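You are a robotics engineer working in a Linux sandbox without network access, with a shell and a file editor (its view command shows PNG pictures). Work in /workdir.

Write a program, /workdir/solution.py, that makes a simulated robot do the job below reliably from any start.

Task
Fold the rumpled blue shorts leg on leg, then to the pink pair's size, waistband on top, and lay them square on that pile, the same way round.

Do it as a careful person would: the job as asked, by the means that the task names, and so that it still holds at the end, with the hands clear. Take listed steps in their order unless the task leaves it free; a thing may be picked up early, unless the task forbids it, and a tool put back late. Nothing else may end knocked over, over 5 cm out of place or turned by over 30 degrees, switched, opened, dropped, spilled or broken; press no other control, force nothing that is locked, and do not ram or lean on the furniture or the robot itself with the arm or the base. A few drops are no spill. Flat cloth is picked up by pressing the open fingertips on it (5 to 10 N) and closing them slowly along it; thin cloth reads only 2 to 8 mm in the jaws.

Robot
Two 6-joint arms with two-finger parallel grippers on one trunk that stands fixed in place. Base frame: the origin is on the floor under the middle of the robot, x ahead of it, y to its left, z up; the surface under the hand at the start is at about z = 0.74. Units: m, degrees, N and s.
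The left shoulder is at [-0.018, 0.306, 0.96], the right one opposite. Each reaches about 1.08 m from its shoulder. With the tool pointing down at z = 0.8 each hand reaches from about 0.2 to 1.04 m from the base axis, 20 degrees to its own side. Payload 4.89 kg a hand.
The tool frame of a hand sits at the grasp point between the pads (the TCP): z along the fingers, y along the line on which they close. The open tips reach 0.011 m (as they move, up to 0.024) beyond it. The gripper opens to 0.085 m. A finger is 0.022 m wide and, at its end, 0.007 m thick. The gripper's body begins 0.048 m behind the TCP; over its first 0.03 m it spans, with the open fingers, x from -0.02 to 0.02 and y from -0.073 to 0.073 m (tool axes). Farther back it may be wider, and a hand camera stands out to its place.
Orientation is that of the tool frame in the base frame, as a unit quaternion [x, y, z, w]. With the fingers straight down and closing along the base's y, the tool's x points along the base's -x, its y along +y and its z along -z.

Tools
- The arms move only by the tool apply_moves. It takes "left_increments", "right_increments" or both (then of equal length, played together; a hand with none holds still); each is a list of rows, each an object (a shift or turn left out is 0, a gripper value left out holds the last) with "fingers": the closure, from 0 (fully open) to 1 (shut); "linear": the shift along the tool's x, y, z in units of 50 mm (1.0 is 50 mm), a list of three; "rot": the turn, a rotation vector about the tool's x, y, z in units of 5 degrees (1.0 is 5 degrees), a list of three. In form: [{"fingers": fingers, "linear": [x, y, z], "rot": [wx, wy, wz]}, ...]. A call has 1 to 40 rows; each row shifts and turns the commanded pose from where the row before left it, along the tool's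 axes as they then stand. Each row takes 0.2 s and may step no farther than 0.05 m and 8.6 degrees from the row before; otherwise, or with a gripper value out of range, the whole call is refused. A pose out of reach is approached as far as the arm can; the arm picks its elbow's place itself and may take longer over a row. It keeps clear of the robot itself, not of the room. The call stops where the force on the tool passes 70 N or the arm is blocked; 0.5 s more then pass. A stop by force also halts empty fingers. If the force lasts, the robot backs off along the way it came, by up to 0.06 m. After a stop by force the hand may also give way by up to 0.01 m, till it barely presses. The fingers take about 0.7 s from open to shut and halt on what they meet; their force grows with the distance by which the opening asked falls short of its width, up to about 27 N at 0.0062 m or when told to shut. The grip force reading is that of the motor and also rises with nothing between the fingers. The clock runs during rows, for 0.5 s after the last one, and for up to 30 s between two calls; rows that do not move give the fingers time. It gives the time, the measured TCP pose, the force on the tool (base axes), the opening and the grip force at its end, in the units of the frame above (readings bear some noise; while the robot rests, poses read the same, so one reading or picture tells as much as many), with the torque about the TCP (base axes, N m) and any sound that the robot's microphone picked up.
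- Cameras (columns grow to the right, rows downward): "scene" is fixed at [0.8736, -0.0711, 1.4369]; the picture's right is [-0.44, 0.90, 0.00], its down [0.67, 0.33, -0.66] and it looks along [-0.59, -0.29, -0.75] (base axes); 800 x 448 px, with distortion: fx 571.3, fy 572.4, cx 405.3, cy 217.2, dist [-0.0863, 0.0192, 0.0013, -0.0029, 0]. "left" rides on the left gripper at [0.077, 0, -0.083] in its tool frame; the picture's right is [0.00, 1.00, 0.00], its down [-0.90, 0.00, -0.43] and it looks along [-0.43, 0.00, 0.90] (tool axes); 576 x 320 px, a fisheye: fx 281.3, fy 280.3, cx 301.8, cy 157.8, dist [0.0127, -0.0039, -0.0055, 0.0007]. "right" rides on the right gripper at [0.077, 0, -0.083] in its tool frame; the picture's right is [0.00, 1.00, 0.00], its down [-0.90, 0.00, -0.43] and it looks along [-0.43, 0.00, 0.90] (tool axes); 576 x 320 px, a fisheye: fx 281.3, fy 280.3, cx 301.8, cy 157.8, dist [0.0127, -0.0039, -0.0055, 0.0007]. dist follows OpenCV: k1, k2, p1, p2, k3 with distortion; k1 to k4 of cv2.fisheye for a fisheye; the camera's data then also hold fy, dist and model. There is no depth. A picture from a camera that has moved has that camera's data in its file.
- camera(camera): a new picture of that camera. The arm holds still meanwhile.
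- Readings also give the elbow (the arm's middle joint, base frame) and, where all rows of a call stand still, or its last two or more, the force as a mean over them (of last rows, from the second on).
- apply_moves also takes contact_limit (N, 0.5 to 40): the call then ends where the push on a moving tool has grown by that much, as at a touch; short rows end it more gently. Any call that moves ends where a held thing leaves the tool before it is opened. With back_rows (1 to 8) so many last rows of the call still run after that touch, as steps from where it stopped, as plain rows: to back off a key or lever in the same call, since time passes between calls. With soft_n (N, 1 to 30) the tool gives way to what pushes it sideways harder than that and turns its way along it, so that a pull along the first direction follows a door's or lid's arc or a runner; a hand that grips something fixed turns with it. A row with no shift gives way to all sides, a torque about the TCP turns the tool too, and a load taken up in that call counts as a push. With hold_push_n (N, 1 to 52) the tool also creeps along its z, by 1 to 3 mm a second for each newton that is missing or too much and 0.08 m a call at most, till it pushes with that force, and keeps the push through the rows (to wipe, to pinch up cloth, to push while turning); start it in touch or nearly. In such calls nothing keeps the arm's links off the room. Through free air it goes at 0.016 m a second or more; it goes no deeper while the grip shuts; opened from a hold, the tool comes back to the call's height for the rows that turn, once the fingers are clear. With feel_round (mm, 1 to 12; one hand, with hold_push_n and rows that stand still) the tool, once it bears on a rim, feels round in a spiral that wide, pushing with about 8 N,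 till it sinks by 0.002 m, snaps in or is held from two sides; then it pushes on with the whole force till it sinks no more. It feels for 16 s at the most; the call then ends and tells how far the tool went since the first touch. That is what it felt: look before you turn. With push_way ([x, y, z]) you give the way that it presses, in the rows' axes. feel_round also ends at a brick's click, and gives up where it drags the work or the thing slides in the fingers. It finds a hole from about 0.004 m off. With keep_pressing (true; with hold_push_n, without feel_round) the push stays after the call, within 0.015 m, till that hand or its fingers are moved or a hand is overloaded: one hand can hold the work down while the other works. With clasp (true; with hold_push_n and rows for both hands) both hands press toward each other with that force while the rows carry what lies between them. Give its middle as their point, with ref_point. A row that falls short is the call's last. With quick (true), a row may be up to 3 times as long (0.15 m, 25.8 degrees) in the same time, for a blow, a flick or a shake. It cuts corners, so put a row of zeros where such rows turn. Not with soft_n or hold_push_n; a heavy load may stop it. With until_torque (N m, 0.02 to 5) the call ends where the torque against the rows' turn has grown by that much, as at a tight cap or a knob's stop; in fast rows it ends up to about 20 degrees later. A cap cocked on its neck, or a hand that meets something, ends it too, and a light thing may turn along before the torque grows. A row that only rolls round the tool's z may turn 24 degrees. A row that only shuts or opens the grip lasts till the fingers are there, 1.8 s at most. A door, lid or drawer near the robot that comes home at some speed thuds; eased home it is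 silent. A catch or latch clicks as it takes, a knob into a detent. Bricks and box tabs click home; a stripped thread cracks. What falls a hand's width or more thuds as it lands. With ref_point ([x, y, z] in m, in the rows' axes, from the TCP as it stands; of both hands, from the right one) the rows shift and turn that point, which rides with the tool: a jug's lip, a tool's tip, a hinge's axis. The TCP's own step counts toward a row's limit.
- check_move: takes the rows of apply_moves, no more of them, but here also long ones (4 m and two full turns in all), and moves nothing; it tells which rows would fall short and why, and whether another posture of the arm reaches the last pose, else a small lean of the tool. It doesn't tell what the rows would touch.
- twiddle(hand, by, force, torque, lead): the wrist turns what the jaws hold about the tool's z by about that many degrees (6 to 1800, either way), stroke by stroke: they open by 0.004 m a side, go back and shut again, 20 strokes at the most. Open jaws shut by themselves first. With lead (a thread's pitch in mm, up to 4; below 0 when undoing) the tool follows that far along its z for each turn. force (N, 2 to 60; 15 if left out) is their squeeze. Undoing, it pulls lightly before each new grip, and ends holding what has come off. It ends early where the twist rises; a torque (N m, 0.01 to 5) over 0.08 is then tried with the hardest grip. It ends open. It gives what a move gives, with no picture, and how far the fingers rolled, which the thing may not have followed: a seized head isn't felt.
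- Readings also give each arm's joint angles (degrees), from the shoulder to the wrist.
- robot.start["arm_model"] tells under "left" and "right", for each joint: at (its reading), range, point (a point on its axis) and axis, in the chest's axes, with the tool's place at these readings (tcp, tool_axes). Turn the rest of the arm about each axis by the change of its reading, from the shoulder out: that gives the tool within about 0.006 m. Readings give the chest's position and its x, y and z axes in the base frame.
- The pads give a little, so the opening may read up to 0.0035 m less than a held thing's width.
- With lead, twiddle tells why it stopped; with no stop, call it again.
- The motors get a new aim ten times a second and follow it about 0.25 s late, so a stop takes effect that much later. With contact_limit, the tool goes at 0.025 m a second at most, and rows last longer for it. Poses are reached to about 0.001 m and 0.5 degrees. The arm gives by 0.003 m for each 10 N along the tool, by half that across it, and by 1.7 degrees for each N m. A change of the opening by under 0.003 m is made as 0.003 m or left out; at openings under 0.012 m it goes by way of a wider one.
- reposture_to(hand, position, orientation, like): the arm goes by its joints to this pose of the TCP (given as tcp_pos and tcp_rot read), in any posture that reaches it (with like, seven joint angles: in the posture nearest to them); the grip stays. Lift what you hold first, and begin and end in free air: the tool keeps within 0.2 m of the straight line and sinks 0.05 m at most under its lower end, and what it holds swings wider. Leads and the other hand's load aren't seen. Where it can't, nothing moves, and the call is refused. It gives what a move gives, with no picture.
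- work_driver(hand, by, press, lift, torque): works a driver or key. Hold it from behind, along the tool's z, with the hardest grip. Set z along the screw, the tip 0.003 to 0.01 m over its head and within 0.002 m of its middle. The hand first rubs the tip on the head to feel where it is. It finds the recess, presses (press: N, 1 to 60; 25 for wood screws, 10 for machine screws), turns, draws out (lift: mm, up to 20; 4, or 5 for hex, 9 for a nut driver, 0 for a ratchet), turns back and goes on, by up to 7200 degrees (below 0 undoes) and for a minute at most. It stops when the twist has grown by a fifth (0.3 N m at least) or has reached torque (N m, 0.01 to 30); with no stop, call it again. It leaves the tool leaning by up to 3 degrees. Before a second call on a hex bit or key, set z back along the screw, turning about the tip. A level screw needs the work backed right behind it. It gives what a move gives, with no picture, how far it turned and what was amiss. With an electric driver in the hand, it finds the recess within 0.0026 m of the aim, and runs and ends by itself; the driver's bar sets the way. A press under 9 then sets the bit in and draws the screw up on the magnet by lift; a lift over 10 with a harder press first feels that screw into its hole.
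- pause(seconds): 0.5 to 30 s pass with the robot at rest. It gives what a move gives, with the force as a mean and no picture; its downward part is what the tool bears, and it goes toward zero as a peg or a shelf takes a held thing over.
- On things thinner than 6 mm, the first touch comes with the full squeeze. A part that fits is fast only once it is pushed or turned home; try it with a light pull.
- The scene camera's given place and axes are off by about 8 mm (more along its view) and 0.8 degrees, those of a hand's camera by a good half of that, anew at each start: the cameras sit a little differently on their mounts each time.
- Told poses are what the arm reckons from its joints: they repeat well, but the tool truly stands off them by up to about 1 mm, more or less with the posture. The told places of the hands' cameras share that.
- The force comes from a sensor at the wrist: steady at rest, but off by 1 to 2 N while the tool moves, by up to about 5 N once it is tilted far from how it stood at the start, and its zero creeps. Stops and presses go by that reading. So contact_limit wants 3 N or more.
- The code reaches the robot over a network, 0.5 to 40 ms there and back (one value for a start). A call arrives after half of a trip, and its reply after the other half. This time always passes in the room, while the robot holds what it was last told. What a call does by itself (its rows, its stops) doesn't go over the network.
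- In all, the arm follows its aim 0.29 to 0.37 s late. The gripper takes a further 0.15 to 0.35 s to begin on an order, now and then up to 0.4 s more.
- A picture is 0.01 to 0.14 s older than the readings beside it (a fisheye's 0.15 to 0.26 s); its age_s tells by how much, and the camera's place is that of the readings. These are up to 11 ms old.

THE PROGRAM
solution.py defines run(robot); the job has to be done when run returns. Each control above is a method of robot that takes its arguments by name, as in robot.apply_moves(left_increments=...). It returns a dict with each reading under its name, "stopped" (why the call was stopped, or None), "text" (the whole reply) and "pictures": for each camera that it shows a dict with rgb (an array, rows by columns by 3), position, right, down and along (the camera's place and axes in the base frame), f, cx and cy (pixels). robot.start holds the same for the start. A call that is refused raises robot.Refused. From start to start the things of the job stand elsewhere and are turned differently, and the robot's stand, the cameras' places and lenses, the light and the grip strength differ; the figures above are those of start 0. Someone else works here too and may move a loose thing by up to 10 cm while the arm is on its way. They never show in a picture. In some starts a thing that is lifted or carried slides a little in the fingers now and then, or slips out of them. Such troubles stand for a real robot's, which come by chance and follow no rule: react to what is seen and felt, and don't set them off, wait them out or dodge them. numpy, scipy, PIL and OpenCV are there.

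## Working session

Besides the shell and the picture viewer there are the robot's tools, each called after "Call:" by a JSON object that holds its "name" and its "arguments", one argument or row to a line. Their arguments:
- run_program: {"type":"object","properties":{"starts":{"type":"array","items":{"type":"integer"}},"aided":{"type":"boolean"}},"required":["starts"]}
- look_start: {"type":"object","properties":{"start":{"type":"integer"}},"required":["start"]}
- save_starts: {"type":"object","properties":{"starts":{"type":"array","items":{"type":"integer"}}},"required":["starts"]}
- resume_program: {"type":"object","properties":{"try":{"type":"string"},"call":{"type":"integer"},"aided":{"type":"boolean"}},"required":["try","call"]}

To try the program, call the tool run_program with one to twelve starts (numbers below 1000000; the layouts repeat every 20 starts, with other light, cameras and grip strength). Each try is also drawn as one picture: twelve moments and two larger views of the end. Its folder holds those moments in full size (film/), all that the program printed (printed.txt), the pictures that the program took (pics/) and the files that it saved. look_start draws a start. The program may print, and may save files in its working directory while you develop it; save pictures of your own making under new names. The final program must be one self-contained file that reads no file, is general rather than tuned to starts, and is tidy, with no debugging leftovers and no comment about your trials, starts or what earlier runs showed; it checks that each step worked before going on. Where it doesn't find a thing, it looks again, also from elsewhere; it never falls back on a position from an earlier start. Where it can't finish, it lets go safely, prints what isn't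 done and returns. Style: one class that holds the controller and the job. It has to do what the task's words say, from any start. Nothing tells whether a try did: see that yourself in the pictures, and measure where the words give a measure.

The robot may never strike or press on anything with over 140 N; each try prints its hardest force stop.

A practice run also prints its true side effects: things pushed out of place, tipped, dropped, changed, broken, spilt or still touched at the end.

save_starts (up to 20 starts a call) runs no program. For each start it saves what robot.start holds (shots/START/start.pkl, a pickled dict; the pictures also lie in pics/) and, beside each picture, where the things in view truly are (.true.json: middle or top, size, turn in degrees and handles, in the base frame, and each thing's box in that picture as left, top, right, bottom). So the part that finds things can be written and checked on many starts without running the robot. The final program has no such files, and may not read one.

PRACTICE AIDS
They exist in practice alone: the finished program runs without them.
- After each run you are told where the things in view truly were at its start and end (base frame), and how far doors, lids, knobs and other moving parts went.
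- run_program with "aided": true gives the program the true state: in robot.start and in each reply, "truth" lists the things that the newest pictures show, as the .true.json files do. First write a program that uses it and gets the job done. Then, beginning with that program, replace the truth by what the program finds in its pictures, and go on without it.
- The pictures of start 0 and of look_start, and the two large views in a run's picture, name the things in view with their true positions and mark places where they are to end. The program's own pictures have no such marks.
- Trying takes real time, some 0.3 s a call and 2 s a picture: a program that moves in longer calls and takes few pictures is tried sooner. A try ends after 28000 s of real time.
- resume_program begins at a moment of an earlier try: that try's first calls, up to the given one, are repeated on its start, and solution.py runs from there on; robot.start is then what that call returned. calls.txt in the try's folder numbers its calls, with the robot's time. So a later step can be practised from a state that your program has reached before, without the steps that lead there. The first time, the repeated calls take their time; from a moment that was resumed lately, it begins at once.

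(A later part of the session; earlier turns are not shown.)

```bash
cd /workdir && sed -n 420,867p dev/main.py
```

```text
            pic = SimpleNamespace(**self.robot.camera(camera=h)["pictures"][h])
            pic.axes = np.column_stack([pic.right, pic.down, pic.along])
            pic.free = past_fingers(pic, self.pose(h))
            pictures.append(trued(pic, self.errors[h]))
        return pictures

    def look_around(self, xy, yaw=90.0, roll=0.0):
        return self.look({h: np.add(xy, [0, 0.18 * SIDE[h]]) for h in HANDS}, {h: yaw * SIDE[h] for h in HANDS}, roll=roll)

    def get_bearings(self):
        """Finds the shorts and the pile, trues the hand cameras and measures the free part of the table."""
        for place in ((0.52, 0.05), (0.7, 0.05), (0.52, 0.3)):
            view = top_view(self.look_around(place, 0.0), 0.02)
            shorts, pink = patch(view.blue), patch(view.pink)
            if shorts and pink:
                break
        else:
            raise Setback("the blue shorts and the pink pair are not both in sight")
        self.room.side = pink.points[:, 1].min() - 0.025
        looks = [self.look_around(shorts.centre, *turn) for turn in ((0, 0), (90, 18), (90, -10))]
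        pictures = []
        for h, own in zip(HANDS, zip(*looks)):
            self.errors[h] = camera_error(own)
            pictures += [trued(pic, self.errors[h]) for pic in own]
        pink = self.see_pile(pink.centre)
        view = top_view(pictures, 0.0)
        self.room = find_room(view, patch(view.blue) or shorts, pink)
        self.centre_work()

    def centre_work(self):
        self.middle = np.array([self.room.near + self.room.back, self.room.left + self.pile.centre[1] + self.pile.size[1] / 2]) / 2

    def search(self, colour, height, look, about):
        """The patch of that colour; `look` is tried from further places until it is seen whole."""
        pictures = []
        for shift in ((0, 0), (0.15, -0.15), (-0.1, 0.15), (0.2, 0.2)):
            pictures += look(about + shift)
            view = top_view(pictures, height)
            shape = patch(getattr(view, colour))
            if shape and view.seen[ndimage.maximum_filter(shape.mask, 7)].all():
                shape.creases, shape.view = creased(view, shape), view
                return shape
        raise Setback(f"the {colour} shorts are not in sight")

    def look_at_pile(self, xy):
        return self.look({"right": xy + [0, 0.07]}, {"right": 0.0}, 0.5)

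    def see_pile(self, about):
        pink = self.search("pink", PILE - 0.004, self.look_at_pile, about)
        pile = find_pile(pink)
        if self.pile and (np.abs(pile.size - self.pile.size).max() > 0.015 or min(pile.up @ self.pile.up, pile.out @ self.pile.out) < 0):
            raise Setback("the pile is partly hidden")
        self.pile = pile
        return pink

    def survey(self):
        """The shorts on the table; the pile is looked at again if it shows where it should not."""
        shorts = self.search("blue", 0.008, self.look_around, self.middle - [0.05, 0])
        pink = patch(shorts.view.pink)
        if pink and off_pile(self.pile, pink.outline).max() > 0.03:
            self.see_pile(self.pile.centre)
            if not self.drawn:
                self.centre_work()
        return shorts

    # Holding cloth

    def pinchable(self, xy):
        """Whether the fingers keep clear there of the table's edge, the wall and the pile's edge."""
        return self.room.near + 0.025 < xy[0] < self.room.back - 0.04 and not -0.04 < off_pile(self.pile, xy) < 0.05

    def plan_pinches(self, grips, turn, free=0.0):
        """The best poses for {hand: (xy, heading of the jaws)} from which the hands can turn on by `turn`, and their cost."""
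        choices = []
        for h, (xy, jaws) in grips.items():
            options = []
            for flip, off, pitch in product((-90, 90), np.arange(-free, free + 1, 30.0), range(-32, 33, 8)):
                yaw = pan(h, xy) + wrap(jaws + flip + off - pan(h, xy))
                height = PILE * (off_pile(self.pile, xy) < 0.01) + 0.003 + 0.011 * abs(np.sin(np.radians(pitch)))
                pose = pose_at(xy, height, yaw, pitch * toward(yaw))
                twist = max(abs(yaw - pan(h, xy)), abs(yaw + turn + 25))
                options.append((abs(pitch) + 0.4 * abs(off) + 0.02 * twist + 10 * max(twist - 135, 0) + 1e4 * trespass({h: pose}, self.room).max(), pose))
            choices.append(sorted(options, key=lambda option: option[0])[:14])
        plans = [(dict(zip(grips, poses)), sum(costs)) for costs, poses in (zip(*pair) for pair in product(*choices))]
        return min(((poses, cost + 1e4 * trespass(poses, self.room).max()) for poses, cost in plans), key=lambda plan: plan[1])

    def pinch(self, poses, opening, thickness=0.0):
        """Presses the open fingertips on the cloth, closes them along it and lifts it a little."""
        def tips(height):
            return {h: p + [*(shortening(opening) * axes(p)[:, 2] + [0, 0, height]), 0, 0, 0] for h, p in poses.items()}

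        self.misses += 1
        self.move([tips(0.1)], opening=opening)
        self.follow([tips(0.03), tips(0.01), tips(0.003), tips(0.0)], 0.2)
        for _ in range(3):
            light = [h for h in poses if self.state[h + "_ft_force"][2] < 3.5]
            if light:
                self.send({h: [{}] * 4 for h in light}, hold_push_n=7)
        widths = [*np.linspace(opening, 0.014, int(opening / 0.008)), 0.0]
        closing = [{"fingers": 1 - b / JAW, "linear": [0, 0, (shortening(b) - shortening(a)) / 0.05]} for a, b in zip(widths, widths[1:])]
        self.send({h: closing + [{}] * 5 + [{"linear": (axes(p)[2] * rise / 0.05).tolist()} for rise in (0.002, 0.002, 0.004, 0.004, 0.008)]
                   for h, p in poses.items()})
        self.tighten(poses)
        if not all(self.holds(h) and self.state[h + "_grip_width"] > thickness for h in poses):
            raise Setback("a pinch caught too little cloth")
        self.misses = 0
        self.done.append("lifted")

    def tighten(self, hands):
        """Shuts weak grips anew."""
        for _ in range(2):
            weak = [h for h in hands if self.state[h + "_grip_force"] < 14]
            if weak:
                self.send({h: [{"fingers": 1 - (self.state[h + "_grip_width"] + 0.003) / JAW}, {"fingers": 1.0}] for h in weak})

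    def holds(self, hand):
        return 0.0008 < self.state[hand + "_grip_width"] < 0.03

    def carry(self, path, speed=0.18):
        self.move(path, speed)
        if not all(map(self.holds, path[0])):
            raise Setback("the cloth slipped out of a hand")

    def release(self, hands, opening=0.045, onward=(0.0, 0.0)):
        """Lets go, after easing any stretch that would make the cloth spring, and tips the held edge over `onward`."""
        if len(hands) == 2 and self.tension() > 1.5:
            now = {h: self.pose(h) for h in hands}
            ease = unit(now["left"][:3] - now["right"][:3]) * min(0.0005 * self.tension(), 0.008)
            self.follow([{h: now[h] - [*SIDE[h] * ease, 0, 0, 0] for h in hands}], 0.1)
        self.send({h: [{"fingers": 1 - opening / JAW}] for h in hands})
        self.let_go = [self.pose(h)[:2] for h in hands]
        self.move([self.lifted(hands, rise, onward) for rise in (0.02, 0.1)], 0.2)

    def hold(self):
        """What both hands hold, as (middle x, y, height, heading from right to left, span), and a function from such figures to poses."""
        now = {h: self.pose(h) for h in HANDS}
        line, middle = now["left"][:2] - now["right"][:2], (now["left"] + now["right"]) / 2

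        def poses(x, y, height, angle, span, tilt=0.0):
            half = span / 2 * toward(tilt)
            return {h: pose_at((x, y) + SIDE[h] * half[0] * toward(angle), height - SIDE[h] * half[1],
                               now[h][3] + wrap(angle - heading(line))) for h in HANDS}

        return np.array([*middle[:2], middle[2] - TABLE, 90 + wrap(heading(line) - 90), np.linalg.norm(line)]), poses

    def tension(self):
        line = unit(self.pose("left")[:3] - self.pose("right")[:3])
        return np.subtract(self.state["right_ft_force"], self.state["left_ft_force"]) @ line / 2

    def stand_aside(self, hand):
        y = max(self.middle[1] + 0.45, 0.3) if hand == "left" else self.middle[1] - 0.42
        self.move([{hand: pose_at((0.45, y), 0.4, 0.0)}], opening=JAW)

    # Laying the shorts out flat

    def trail(self, hand):
        """Lets the shorts hang free from one hand and draws them out along the table."""
        start = self.pose(hand)
        first, last = (self.middle + [-0.08, SIDE[hand] * y] for y in (-0.16, 0.26))
        self.carry([{hand: pose_at(start[:2], max(start[2] - TABLE, 0.45), start[3])}, {hand: pose_at(first, 0.64, start[3])}], 0.22)
        self.carry([{hand: pose_at(first + t * (last - first), height, start[3])} for t, height in ((0, 0.54), (0.2, 0.46), (1, 0.04))])
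        self.release([hand])
        self.let_go = []
        self.done[-1] = "shaken out"

    def shake_out(self, grip):
        """Picks the shorts up by their top layer alone, so that whatever is folded falls open."""
        poses, _ = min((self.plan_pinches({h: grip}, 0.0, 60) for h in HANDS), key=lambda plan: plan[1])
        hand, = poses
        self.stand_aside(OTHER[hand])
        self.pinch(poses, 0.042 if self.misses else 0.03)
        self.trail(hand)

    def top_grip(self, shorts):
        """Inside the sharpest corner; after each miss it is the next sharpest, and the shorts' middle comes last."""
        points = [point for point, _ in sorted(corners(shorts), key=lambda corner: corner[1])]
        grips = [(point + 0.04 * inward(shorts, point), heading(inward(shorts, point)) + 90) for point in points]
        grips = [grip for grip in grips if self.pinchable(grip[0])]
        grips.append((min(shorts.points[::25], key=lambda p: distance(p, shorts.centre) - self.pinchable(p)), 90.0))
        return grips[self.misses % len(grips)]

    def plan_pair(self, grips, free):
        """Shares two grips out between the hands."""
        plans = []
        for left, right in permutations(grips):
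            turn = wrap(90 - heading(left[0] - right[0]))
            if abs(turn) < 125:
                poses, cost = self.plan_pinches({"left": left, "right": right}, turn, free)
                plans.append((poses, cost + 0.3 * abs(turn)))
        return min(plans, key=lambda plan: plan[1])[0]

    def spread(self, widest, slack):
        """Lifts what both hands hold, stretches it and lays it out toward the robot. Gives the span at which it was taut."""
        start, poses = self.hold()

        def level(x, height, span):
            y = np.clip(0.0, self.middle[1] - 0.045, self.middle[1] + 0.03) if slack else self.middle[1] - 0.015
            return np.array([x, min(y, self.room.left - 0.165 - span / 2), height, 90, span])

        x, span = max(self.room.near + 0.17, 0.46), start[4] - 0.005
        self.carry([poses(*start + (level(x, 0.53, span) - start) * [t, t, rise, t, 1])
                    for t, rise in ((0.05, 0.2), (0.25, 0.45), (0.5, 0.7), (0.75, 0.9), (1, 1))], 0.22)
        while span < widest and self.tension() < 2.2:
            span += 0.025 if slack and self.tension() < 1.0 else 0.007
            self.carry([poses(*level(x, 0.53, span))])
        taut = span - 0.0008 * self.tension()
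        span = min(taut - slack, 0.6)
        narrowing = max(span - 2 * (self.room.left - self.middle[1] - 0.125), 0)
        kind = "waist" if not slack else "wide" if taut > 0.45 else "narrow"
        end = max(self.room.near + 0.105, 0.35) if kind == "wide" else max(self.room.near + 0.05, 0.32)
        far = min(workable(poses(*level(end + 0.56, 0.5, span)), self.room)["left"][0], 1.0)
        self.carry([poses(*level(far + (end - far) * t, height, span - narrowing * t * t) + [0, aside, 0, 0, 0])
                    for t, height, aside in SWEEPS[kind]], 0.48)
        self.release(HANDS)
        return taut

    def corner_grip(self, shorts, point, angle):
        """A sharp corner is pinched from both its edges, a blunt one across its edge; each miss moves the grip inward."""
        way = inward(shorts, point)
        depth, jaws = (0.022, 90) if (angle < 115) == (self.misses % 2 == 0) else (0.016, 0)
        for more in (0.0, 0.015, 0.03):
            xy = point + (depth + 0.008 * self.misses + more) * way
            if self.pinchable(xy):
                return xy, heading(way) + jaws
        return None

    def open_out(self, shorts, again=False):
        """Spreads the shorts by two sharp corners far apart along one side: new ones, or `again` by those last held."""
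        def merit(pair):
            (a, angle_a), (b, angle_b) = pair
            reused = sum(any(distance(p, held) < 0.07 for held in self.let_go) for p in (a, b))
            aside = abs((shorts.centre - a) @ left_of(unit(b - a)))
            return distance(a, b) + aside - 0.002 * (max(angle_a, 95) + max(angle_b, 95)) + (0.11 if again else -0.11) * reused

        usable = [corner for corner in corners(shorts) if self.corner_grip(shorts, *corner)]
        pairs = [pair for pair in combinations(usable, 2) if distance(pair[0][0], pair[1][0]) > 0.22]
        for pair in sorted(pairs, key=merit, reverse=True)[:5]:
            poses = self.plan_pair([self.corner_grip(shorts, *corner) for corner in pair], 60)
            if trespass(poses, self.room).max() < 0.008:
                self.pinch(poses, 0.04)
                taut = self.spread(0.66, 0.015)
                self.done[-1] = "opened by the hems" if taut > 0.595 else "opened"
                return
        self.shake_out(self.top_grip(shorts))

    def waist_grips(self, waist):
        """Grips across the waistband, near its ends."""
        return [(end + 0.022 * unit(waist.middle - end) + (0.012 + 0.006 * self.misses) * waist.down, heading(waist.down))
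                for end in waist.ends]

    def lay_flat(self, shorts, waist):
        """Spreads the shorts by the ends of their waistband, or by other corners if those are out of reach."""
        grips = self.waist_grips(waist)
        poses = self.plan_pair(grips, 30)
        if trespass(poses, self.room).max() > 0.008 or not all(self.pinchable(xy) for xy, _ in grips):
            self.open_out(shorts)
            return
        self.pinch(poses, 0.04)
        self.spread(0.365, 0.0)
        self.done[-1] = "laid flat"

    # Folding

    def fold_legs(self, waist):
        """Lifts the shorts by their centre line, waistband high, so that the legs fall together, and lays them on their side."""
        down = unit(waist.crotch - waist.middle)
        grips = {"left": (waist.crotch - (0.016 + 0.006 * self.misses) * down, heading(down) + 90),
                 "right": (waist.middle + 0.02 * down, heading(down) + 90)}
        angle, tilt, depth = 68, 30, 0.46
        self.pinch(self.plan_pinches(grips, angle - heading(down))[0], 0.048)
        start, poses = self.hold()
        span, way = start[4], toward(angle - 90)
        reach, drop = span * toward(tilt)
        end = [min(self.room.back - 0.12, 0.93), self.middle[1] - 0.19] + reach / 2 * toward(angle)
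        top = np.array([*end - way * (depth + 0.09), depth + 0.035 - drop / 2, angle, span])
        lift = ((0, 0.25, 0), (0, 0.55, 0.1), (0.1, 0.95, 0.3), (0.5, 1, 0.65), (1, 1, 1))
        self.carry([poses(*start + (top - start) * [t, t, rise, turn, 1], tilt) for t, rise, turn in lift])
        brush = [poses(*top + [*way * ahead, -sink, 0, 0], tilt) for ahead, sink in ((0.0, 0.025), (0.15, 0.095))]
        low = poses(*end - way * drop, 0.01 + drop / 2, angle, span, tilt)
        self.carry([*brush, low, {**low, "right": low["right"] + [*way * drop, -drop, 0, 0, 0]}], 0.16)
        self.release(HANDS, 0.03, (0.03, 0.0))
        self.done[-1] = "leg on leg"

    def fold_grips(self, shorts, down):
        """Grips near both ends of the line at which the shorts fold to the pile's length."""
        out, along = left_of(down), shorts.outline @ down
        fold = np.percentile(along, 1) + self.pile.size[0] - 0.009
        across = shorts.outline[np.abs(along - fold) < 0.012] @ out
        inner, outer = across[across < across.mean()].mean(), across[across > across.mean()].mean()
        return {"left": (fold * down + (inner + 0.035) * out, heading(down)),
                "right": (fold * down + (outer - 0.03 - 0.008 * self.misses) * out, heading(down))}

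    def lay_path(self, centre, span):
        """Holds along which the hanging, folded shorts are laid on a pile there."""
        length, width = self.pile.size
        fold = centre - (length / 2 - 0.022) * self.pile.up + (span / 2 + 0.043 - width / 2) * self.pile.out
        return [(*fold + ahead * self.pile.up, PILE + height, heading(-self.pile.out), span)
                for ahead, height in ((0.285, 0.295), (0.27, 0.255), (0.14, 0.125), (0.0, 0.015))]

    def fold_onto_pile(self, shorts, down):
        """Lifts the shorts across the hips, so that they fold to size, and lays them on the pile, waistband on top."""
        grips = self.fold_grips(shorts, down)
        line = grips["left"][0] - grips["right"][0]
        self.pinch(self.plan_pinches(grips, wrap(heading(-self.pile.out) - heading(line)))[0], 0.065, 0.0045)
        start, poses = self.hold()
        top, *rest = self.lay_path(self.pile.centre, start[4] + 0.005)
        self.carry([poses(*start + (top - start) * [t, t, rise, turn, rise])
                    for t, rise, turn in ((0, 0.4, 0), (0, 0.85, 0), (0.05, 1, 0.3), (0.3, 1, 0.6), (0.7, 1, 0.9), (1, 1, 1))], 0.16)
        self.carry([poses(*hold) for hold in rest], 0.12)
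        self.release(HANDS, 0.05)
        self.done[-1] = "on the pile"
        self.stand_aside("left")

    # Bringing the pile within reach of both hands

    def room_needed(self):
        """How far the pile has to come out along the table for both hands to work over it."""
        def fits(hold, most):
            x, y, height, angle, span = hold
            poses = leaned({h: pose_at((x, y) + SIDE[h] * span / 2 * toward(angle), height, -90) for h in HANDS}, self.room)
            return trespass(poses, self.room).max() < 0.005 and all(np.linalg.norm(p[4:]) < most for p in poses.values())

        for shift in (0.0, *np.arange(0.06, 0.25, 0.02)):
            leans = np.array([45, 45, 35, 25]) + (0 if shift else 8)
            if all(map(fits, self.lay_path(self.pile.centre + [0, shift], 0.21), leans)):
                break
        return shift

    def draw_pile(self, by):
        """Slides the pile to the left under the right hand's fingertips."""
        if self.home is None:
            self.home = self.pile.centre
        spot = self.pile.centre + [-0.005, 0.045]
        self.move([{"right": pose_at(spot, PILE + 0.08, -90)}], opening=JAW)
        self.follow([{"right": pose_at(spot, PILE - shortening(JAW), -90)}], 0.1)
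        self.send({"right": [{}] * 5}, hold_push_n=16)
        count = int(by / 0.014) + 1
        self.drawn = True
        self.send({"right": [{"linear": (axes(self.pose("right"))[1] * (by + 0.008) / count / 0.05).tolist()}] * count}, hold_push_n=16)
        self.pile.centre = self.pile.centre + [0, by]
        self.move([self.lifted(["right"], 0.1)], 0.2)
        self.see_pile(self.pile.centre)

    def push_pile_home(self):
        """Pushes the pile back to its place by its side."""
        def tips(centre, gap, height):
            return {"right": pose_at(centre + [-0.009, self.pile.outline[:, 1].max() + gap], height, -90, (0, -25))}

        self.move([tips(self.pile.centre, 0.045, 0.12)], opening=JAW)
        self.follow([tips(self.pile.centre, 0.045, 0.002)], 0.15)
        self.follow([tips(self.home, 0.008, 0.002)], 0.06)
        self.pile.centre, self.drawn = self.home, False
        self.follow([tips(self.home, 0.05, 0.01), tips(self.home, 0.06, 0.15)], 0.2)

    # The job

    def finish(self):
        """Checks the shorts on the pile and puts the pile back. If they do not lie neatly, takes them off again."""
        packet = self.search("blue", PILE + 0.01, self.look_at_pile, self.pile.centre)
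        neat = untidiness(packet, self.pile) < 1.0
        if self.drawn:
            self.push_pile_home()
            packet = self.search("blue", PILE + 0.01, self.look_at_pile, self.pile.centre)
            neat = neat and untidiness(packet, self.pile) < 1.3
        if not neat:
            self.done.append("found untidy")
            self.shake_out((self.pile.centre + (self.pile.size[0] / 2 - 0.035) * self.pile.up, heading(self.pile.out)))
        return neat

    def fold_to_size(self, shorts, leeway):
        """Brings the pile within reach, or, once it is, folds the shorts onto it."""
        down = find_strip(shorts, leeway + 0.2 * self.drawn + self.misses)
        if down is None or self.misses >= 3:
            self.done.append("found untidy")
            self.misses = 0
            return
        if not self.drawn:
            self.see_pile(self.pile.centre)
            shift = self.room_needed()
            if shift:
                self.draw_pile(shift)
                return
        self.fold_onto_pile(shorts, down)

    def work_toward_leg_on_leg(self, shorts, leeway):
        last = self.done[-1]
        waist = find_waistband(shorts) if self.misses < 3 else None
        in_vain = waist and last == "laid flat" and (distance(*waist.ends) < 0.335 or self.done[-3:] == [last] * 3)
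        bunched = shorts.area < 0.09 and last not in ("found", "shaken out")
        if waist and lies_flat(shorts, waist, leeway + self.misses):
            self.fold_legs(waist)
        elif waist and not in_vain:
            self.lay_flat(shorts, waist)
        elif bunched or last == "found untidy" or self.misses >= 3 or all(step.startswith("opened") for step in self.done[-5:]):
            self.shake_out(self.top_grip(shorts))
        else:
            self.open_out(shorts, last == "opened by the hems" and self.done[-2] != last and shorts.area > 0.145)

    def advance(self):
        """Looks at the shorts and does the step that they call for. Tells whether the job is then done."""
        leeway = 1 + len(self.done) / 30
        if self.done[-1] == "on the pile":
            return self.finish()
        if self.done[-1] == "leg on leg":
            self.fold_to_size(self.survey(), leeway)
        elif self.drawn:
            self.stand_aside("left")
            self.push_pile_home()
        else:
            self.work_toward_leg_on_leg(self.survey(), leeway)
        return False

    def recover(self):
        """Lays down whatever still hangs from a hand, lets go and lifts the hands clear."""
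        for attempt in range(5):
            hanging = [h for h in HANDS if self.holds(h) and self.pose(h)[2] > TABLE + 0.15]
            try:
                if hanging and attempt < 2:
                    self.send({OTHER[hanging[0]]: [{"fingers": 0.0}]})
                    self.stand_aside(OTHER[hanging[0]])
                    self.trail(hanging[0])
                else:
                    self.send({h: [{"fingers": 0.4}] for h in HANDS})
                    self.move([self.lifted(HANDS, 0.1)], 0.2)
                return
            except (Setback, self.robot.Refused) as trouble:
                print("While letting go:", trouble)

    def work(self):
        for step in range(MOST_STEPS + 4):
            if step >= MOST_STEPS and not self.drawn and self.done[-1] not in ("leg on leg", "on the pile"):
                break
            try:
                if self.middle is None:
                    self.get_bearings()
                if self.advance():
                    print("Done: the blue shorts lie folded on the pile.")
                    return
            except (Setback, self.robot.Refused) as trouble:
                print("Setback:", trouble)
                self.recover()
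        print("Not done: the blue shorts do not lie neatly folded on the pile; they were last", self.done[-1])
        if self.drawn:
            print("Not done: the pile is not back in its place.")


def run(robot):
    ShortsFolder(robot).work()
```

```bash
cd /workdir && cat dev/build.sh dev/spy.py dev/t_dev.py dev/sum.py
```

```text
cd /workdir; (cat dev/main.py dev/spy.py; echo "STEPS_DEV=${1:-12}"; cat dev/t_dev.py) > solution.py

# ======== development only
import time as _t, traceback as _tb
class Spy:
    def __init__(s,robot):
        s.r=robot;s.start=robot.start;s.Refused=robot.Refused;s.n=0;s.t0=_t.time();s.f=open('log.txt','w',buffering=1);s.truth=None;s.things={};s.t=0
        s.tr(robot.start);global SPY;SPY=s
    def tr(s,st):
        for o in st.get('truth') or []:
            s.things[o['name']]=o
            if o['name']=='blue shorts':
                s.truth=o;print('    T',o.get('own_corners'),o.get('neck'),o.get('lies_open'),'top',o.get('top_z'),o.get('corners'),file=s.f)
    def __getattr__(s,name):
        def call(**k):
            st=getattr(s.r,name)(**k);s.n+=1;s.t=st.get('time',s.t)
            o={a:(len(b) if a.endswith('ments') else b) for a,b in k.items() if b is not False}
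            o=' '.join(f"{a.replace('_increments','')}={b}" for a,b in o.items())
            extra=[l[:200] for l in st['text'].split('\n') if any(w in l for w in('reach','stopped','sound','short','slip','clear','heard','meet')) and not l.startswith('tru')]
            if name=='camera': print(f'[{s.n}] camera {o}',file=s.f)
            else: print(f"[{s.n} t={s.t:.0f} r={_t.time()-s.t0:.0f}] {o}",*[f"| {h[0]} {np.round(st[h+'_tcp_pos'],3).tolist()} F{st[h+'_ft_force']} w{st[h+'_grip_width']*1000:.1f} g{st[h+'_grip_force']:.0f}" for h in HANDS if h+'_increments' in k],*['!!'+e for e in extra],file=s.f)
            s.tr(st);return st
        return call
def note(*a): print('  #',*a,file=SPY.f)
_tv=top_view
def top_view(p,h):
    global VIEW;VIEW=_tv(p,h);return VIEW
def show(job,tag,shape=None,pts=(),lines=(),box=None):
    v=VIEW;im=np.clip(v.rgb*(170/max(np.percentile(v.rgb[...,1][v.seen],85),1)),0,255).astype(np.uint8)[::-1,::-1,::-1].copy()
    H,W=im.shape[:2];px=lambda p:(int(round(W-1-(p[1]-GRID[0,0,1])/CELL)),int(round(H-1-(p[0]-GRID[0,0,0])/CELL)))
    if shape:
        for p in shape.outline[::4]: im[px(p)[::-1]]=(255,255,255)
    for l in lines: cv2.polylines(im,[np.array([px(p) for p in l])],True,(0,255,255),1)
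    t=SPY.truth
    if t and 'own_corners' in t:
        for n,p in zip(['H','H','W','W','n'],t['own_corners']+[t['neck']]): cv2.circle(im,px(p),2,(0,0,255),-1);cv2.putText(im,n,px(p),0,.4,(0,0,255),1)
    for p in pts: cv2.circle(im,px(p),4,(0,255,0),1)
    c,r=box or (job.middle,.37);a,b=px(c+r);n=int(2*r/CELL)
    im=np.pad(im,((200,200),(200,200),(0,0)))[b+200:b+200+n,a+200:a+200+n].copy()
    cv2.putText(im,f'{SPY.n} {tag}',(3,n-5),0,.45,(0,255,255),1)
    cv2.imwrite(f'v{SPY.n:03d}_{tag.split()[0]}.png',im)
STARTS= [(0.5545, -0.0814), (0.5577, 0.0542), (0.5438, 0.1358), (0.56, 0.0202), (0.5437, 0.1365), (0.4737, 0.0186), (0.5667, 0.3462), (0.537, 0.1614), (0.6899, 0.2535), (0.6615, 0.2617), (0.5109, 0.2304), (0.5601, 0.0247), (0.5593, 0.254), (0.649, 0.2517), (0.5972, 0.0573), (0.6639, 0.2889), (0.4735, -0.0262), (0.5506, 0.105), (0.5186, 0.2129), (0.5595, -0.0428)]
MOST_STEPS=STEPS_DEV
def print(*a,file=None):
    import builtins
    builtins.print(*a,file=file) if file else note('PRINT',*[str(k)[:150] for k in a])
_ut=untidiness
def untidiness(p,pile):
    o=on_pile(pile,p.outline);b=np.array([-o.min(0),o.max(0)])-pile.size/2;u=_ut(p,pile)
    note('PACKET %.2f'%u,'near,left,far,right',(b.ravel()*1000).round(),'size',np.ptp(o,axis=0).round(3),'apart %.4f'%distance(p.outline[:,None],pile.centre+pile.outline).min(1).mean(),'creases %.0f'%(len(p.creases)*.04),'t',SPY.t)
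    show(JOB,'end %.2f'%u,None,lines=[(pile.centre+pile.outline)[::5]],box=(pile.centre,.22));return u
class Dev(ShortsFolder):
    def survey(j):
        s=super().survey();v=VIEW;globals()['VIEW']=s.view;w=find_waistband(s);cs=corners(s);st=j.done[-1]=='leg on leg'
        what=('strip' if find_strip(s,1+len(j.done)/30+j.misses+.2*j.drawn) is not None else 'badstrip') if st else 'flat' if w and lies_flat(s,w,1+len(j.done)/30+j.misses) else 'waist' if w else 'heap'
        note('STATE',j.done[-1],'->',what,'t %.0f'%SPY.t,'area %.3f'%s.area,'creases %.0f'%(len(s.creases)*.04),[int(a) for _,a in cs],w and np.round([distance(*w.ends),distance(w.middle,w.crotch),w.bulge],3))
        show(j,what+' %.3f c%.0f '%(s.area,len(s.creases)*.04)+j.done[-1].split()[-1],s,[p for p,_ in cs],[[*w.ends,w.crotch]] if w else [])
        return s
    def get_bearings(j):
        super().get_bearings();r=j.room;c=j.pile.centre
        note('pile',c.round(4),j.pile.size.round(3),round(heading(j.pile.up),1),'room',np.round([r.near-c[0],r.back-c[0],r.side-c[1],r.left-c[1]],3))
        note({h:(m*1000).round(1).tolist() for h,m in j.errors.items()})
    def see_pile(j,a):
        r=super().see_pile(a);note('seen pile',j.pile.centre.round(4),j.pile.size.round(3),round(heading(j.pile.up),1));return r
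    def spread(j,*a):
        t=super().spread(*a);note('taut %.3f'%t);return t
def run(robot):
    global JOB
    robot=Spy(robot);JOB=Dev(robot)
    try: JOB.work()
    except Exception: note(_tb.format_exc())
    note('DONE',JOB.done,'t',robot.t)
import glob,sys,re
for d in sorted(glob.glob(f'runs/{sys.argv[1]}_*'),key=lambda d:int(d.split('start')[1])):
    if len(sys.argv)>2 and d.split('start')[1] not in sys.argv[2:]: continue
    o=[]
    for l in open(d+'/log.txt'):
        if 'STATE' in l: o.append(l.split('-> ')[1].split()[0])
        elif '# taut' in l: o.append('('+l.split()[2][1:]+')')
        elif 'PACKET' in l: o.append('\n    P'+l[10:].replace('near,left,far,right','').strip())
        elif 'PRINT' in l: o.append('<'+l[10:].replace('Setback: ','').strip()[:45]+'>')
        elif 'Traceback' in l: o.append('CRASH')
    print(d.split('start')[1],*o)
```

```bash
cd /workdir && sh dev/build.sh 10 && timeout 550 python3 dev/fake.py 6 2>&1 | tail -8; tail -3 log.txt 2>/dev/null | cut -c1-300
```

```text
   # taut 0.368
   # STATE laid flat -> flat t 67 area 0.227 creases 0 [116, 100, 117, 118, 90, 115] [0.368 0.296 0.002]
   # STATE leg on leg -> strip t 91 area 0.108 creases 0 [88, 108, 103, 116] None
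   # seen pile [ 0.422 -0.361] [0.272 0.302] -0.0
   # PACKET 0.56 near,left,far,right [-2. -2. -2. -2.] size [0.268 0.298] apart 0.0013 creases 0 t 120.00000000000001
   # PRINT Done: the blue shorts lie folded on the pile.
   # DONE ['found', 'opened by the hems', 'laid flat', 'leg on leg', 'on the pile'] t 120.00000000000001
```

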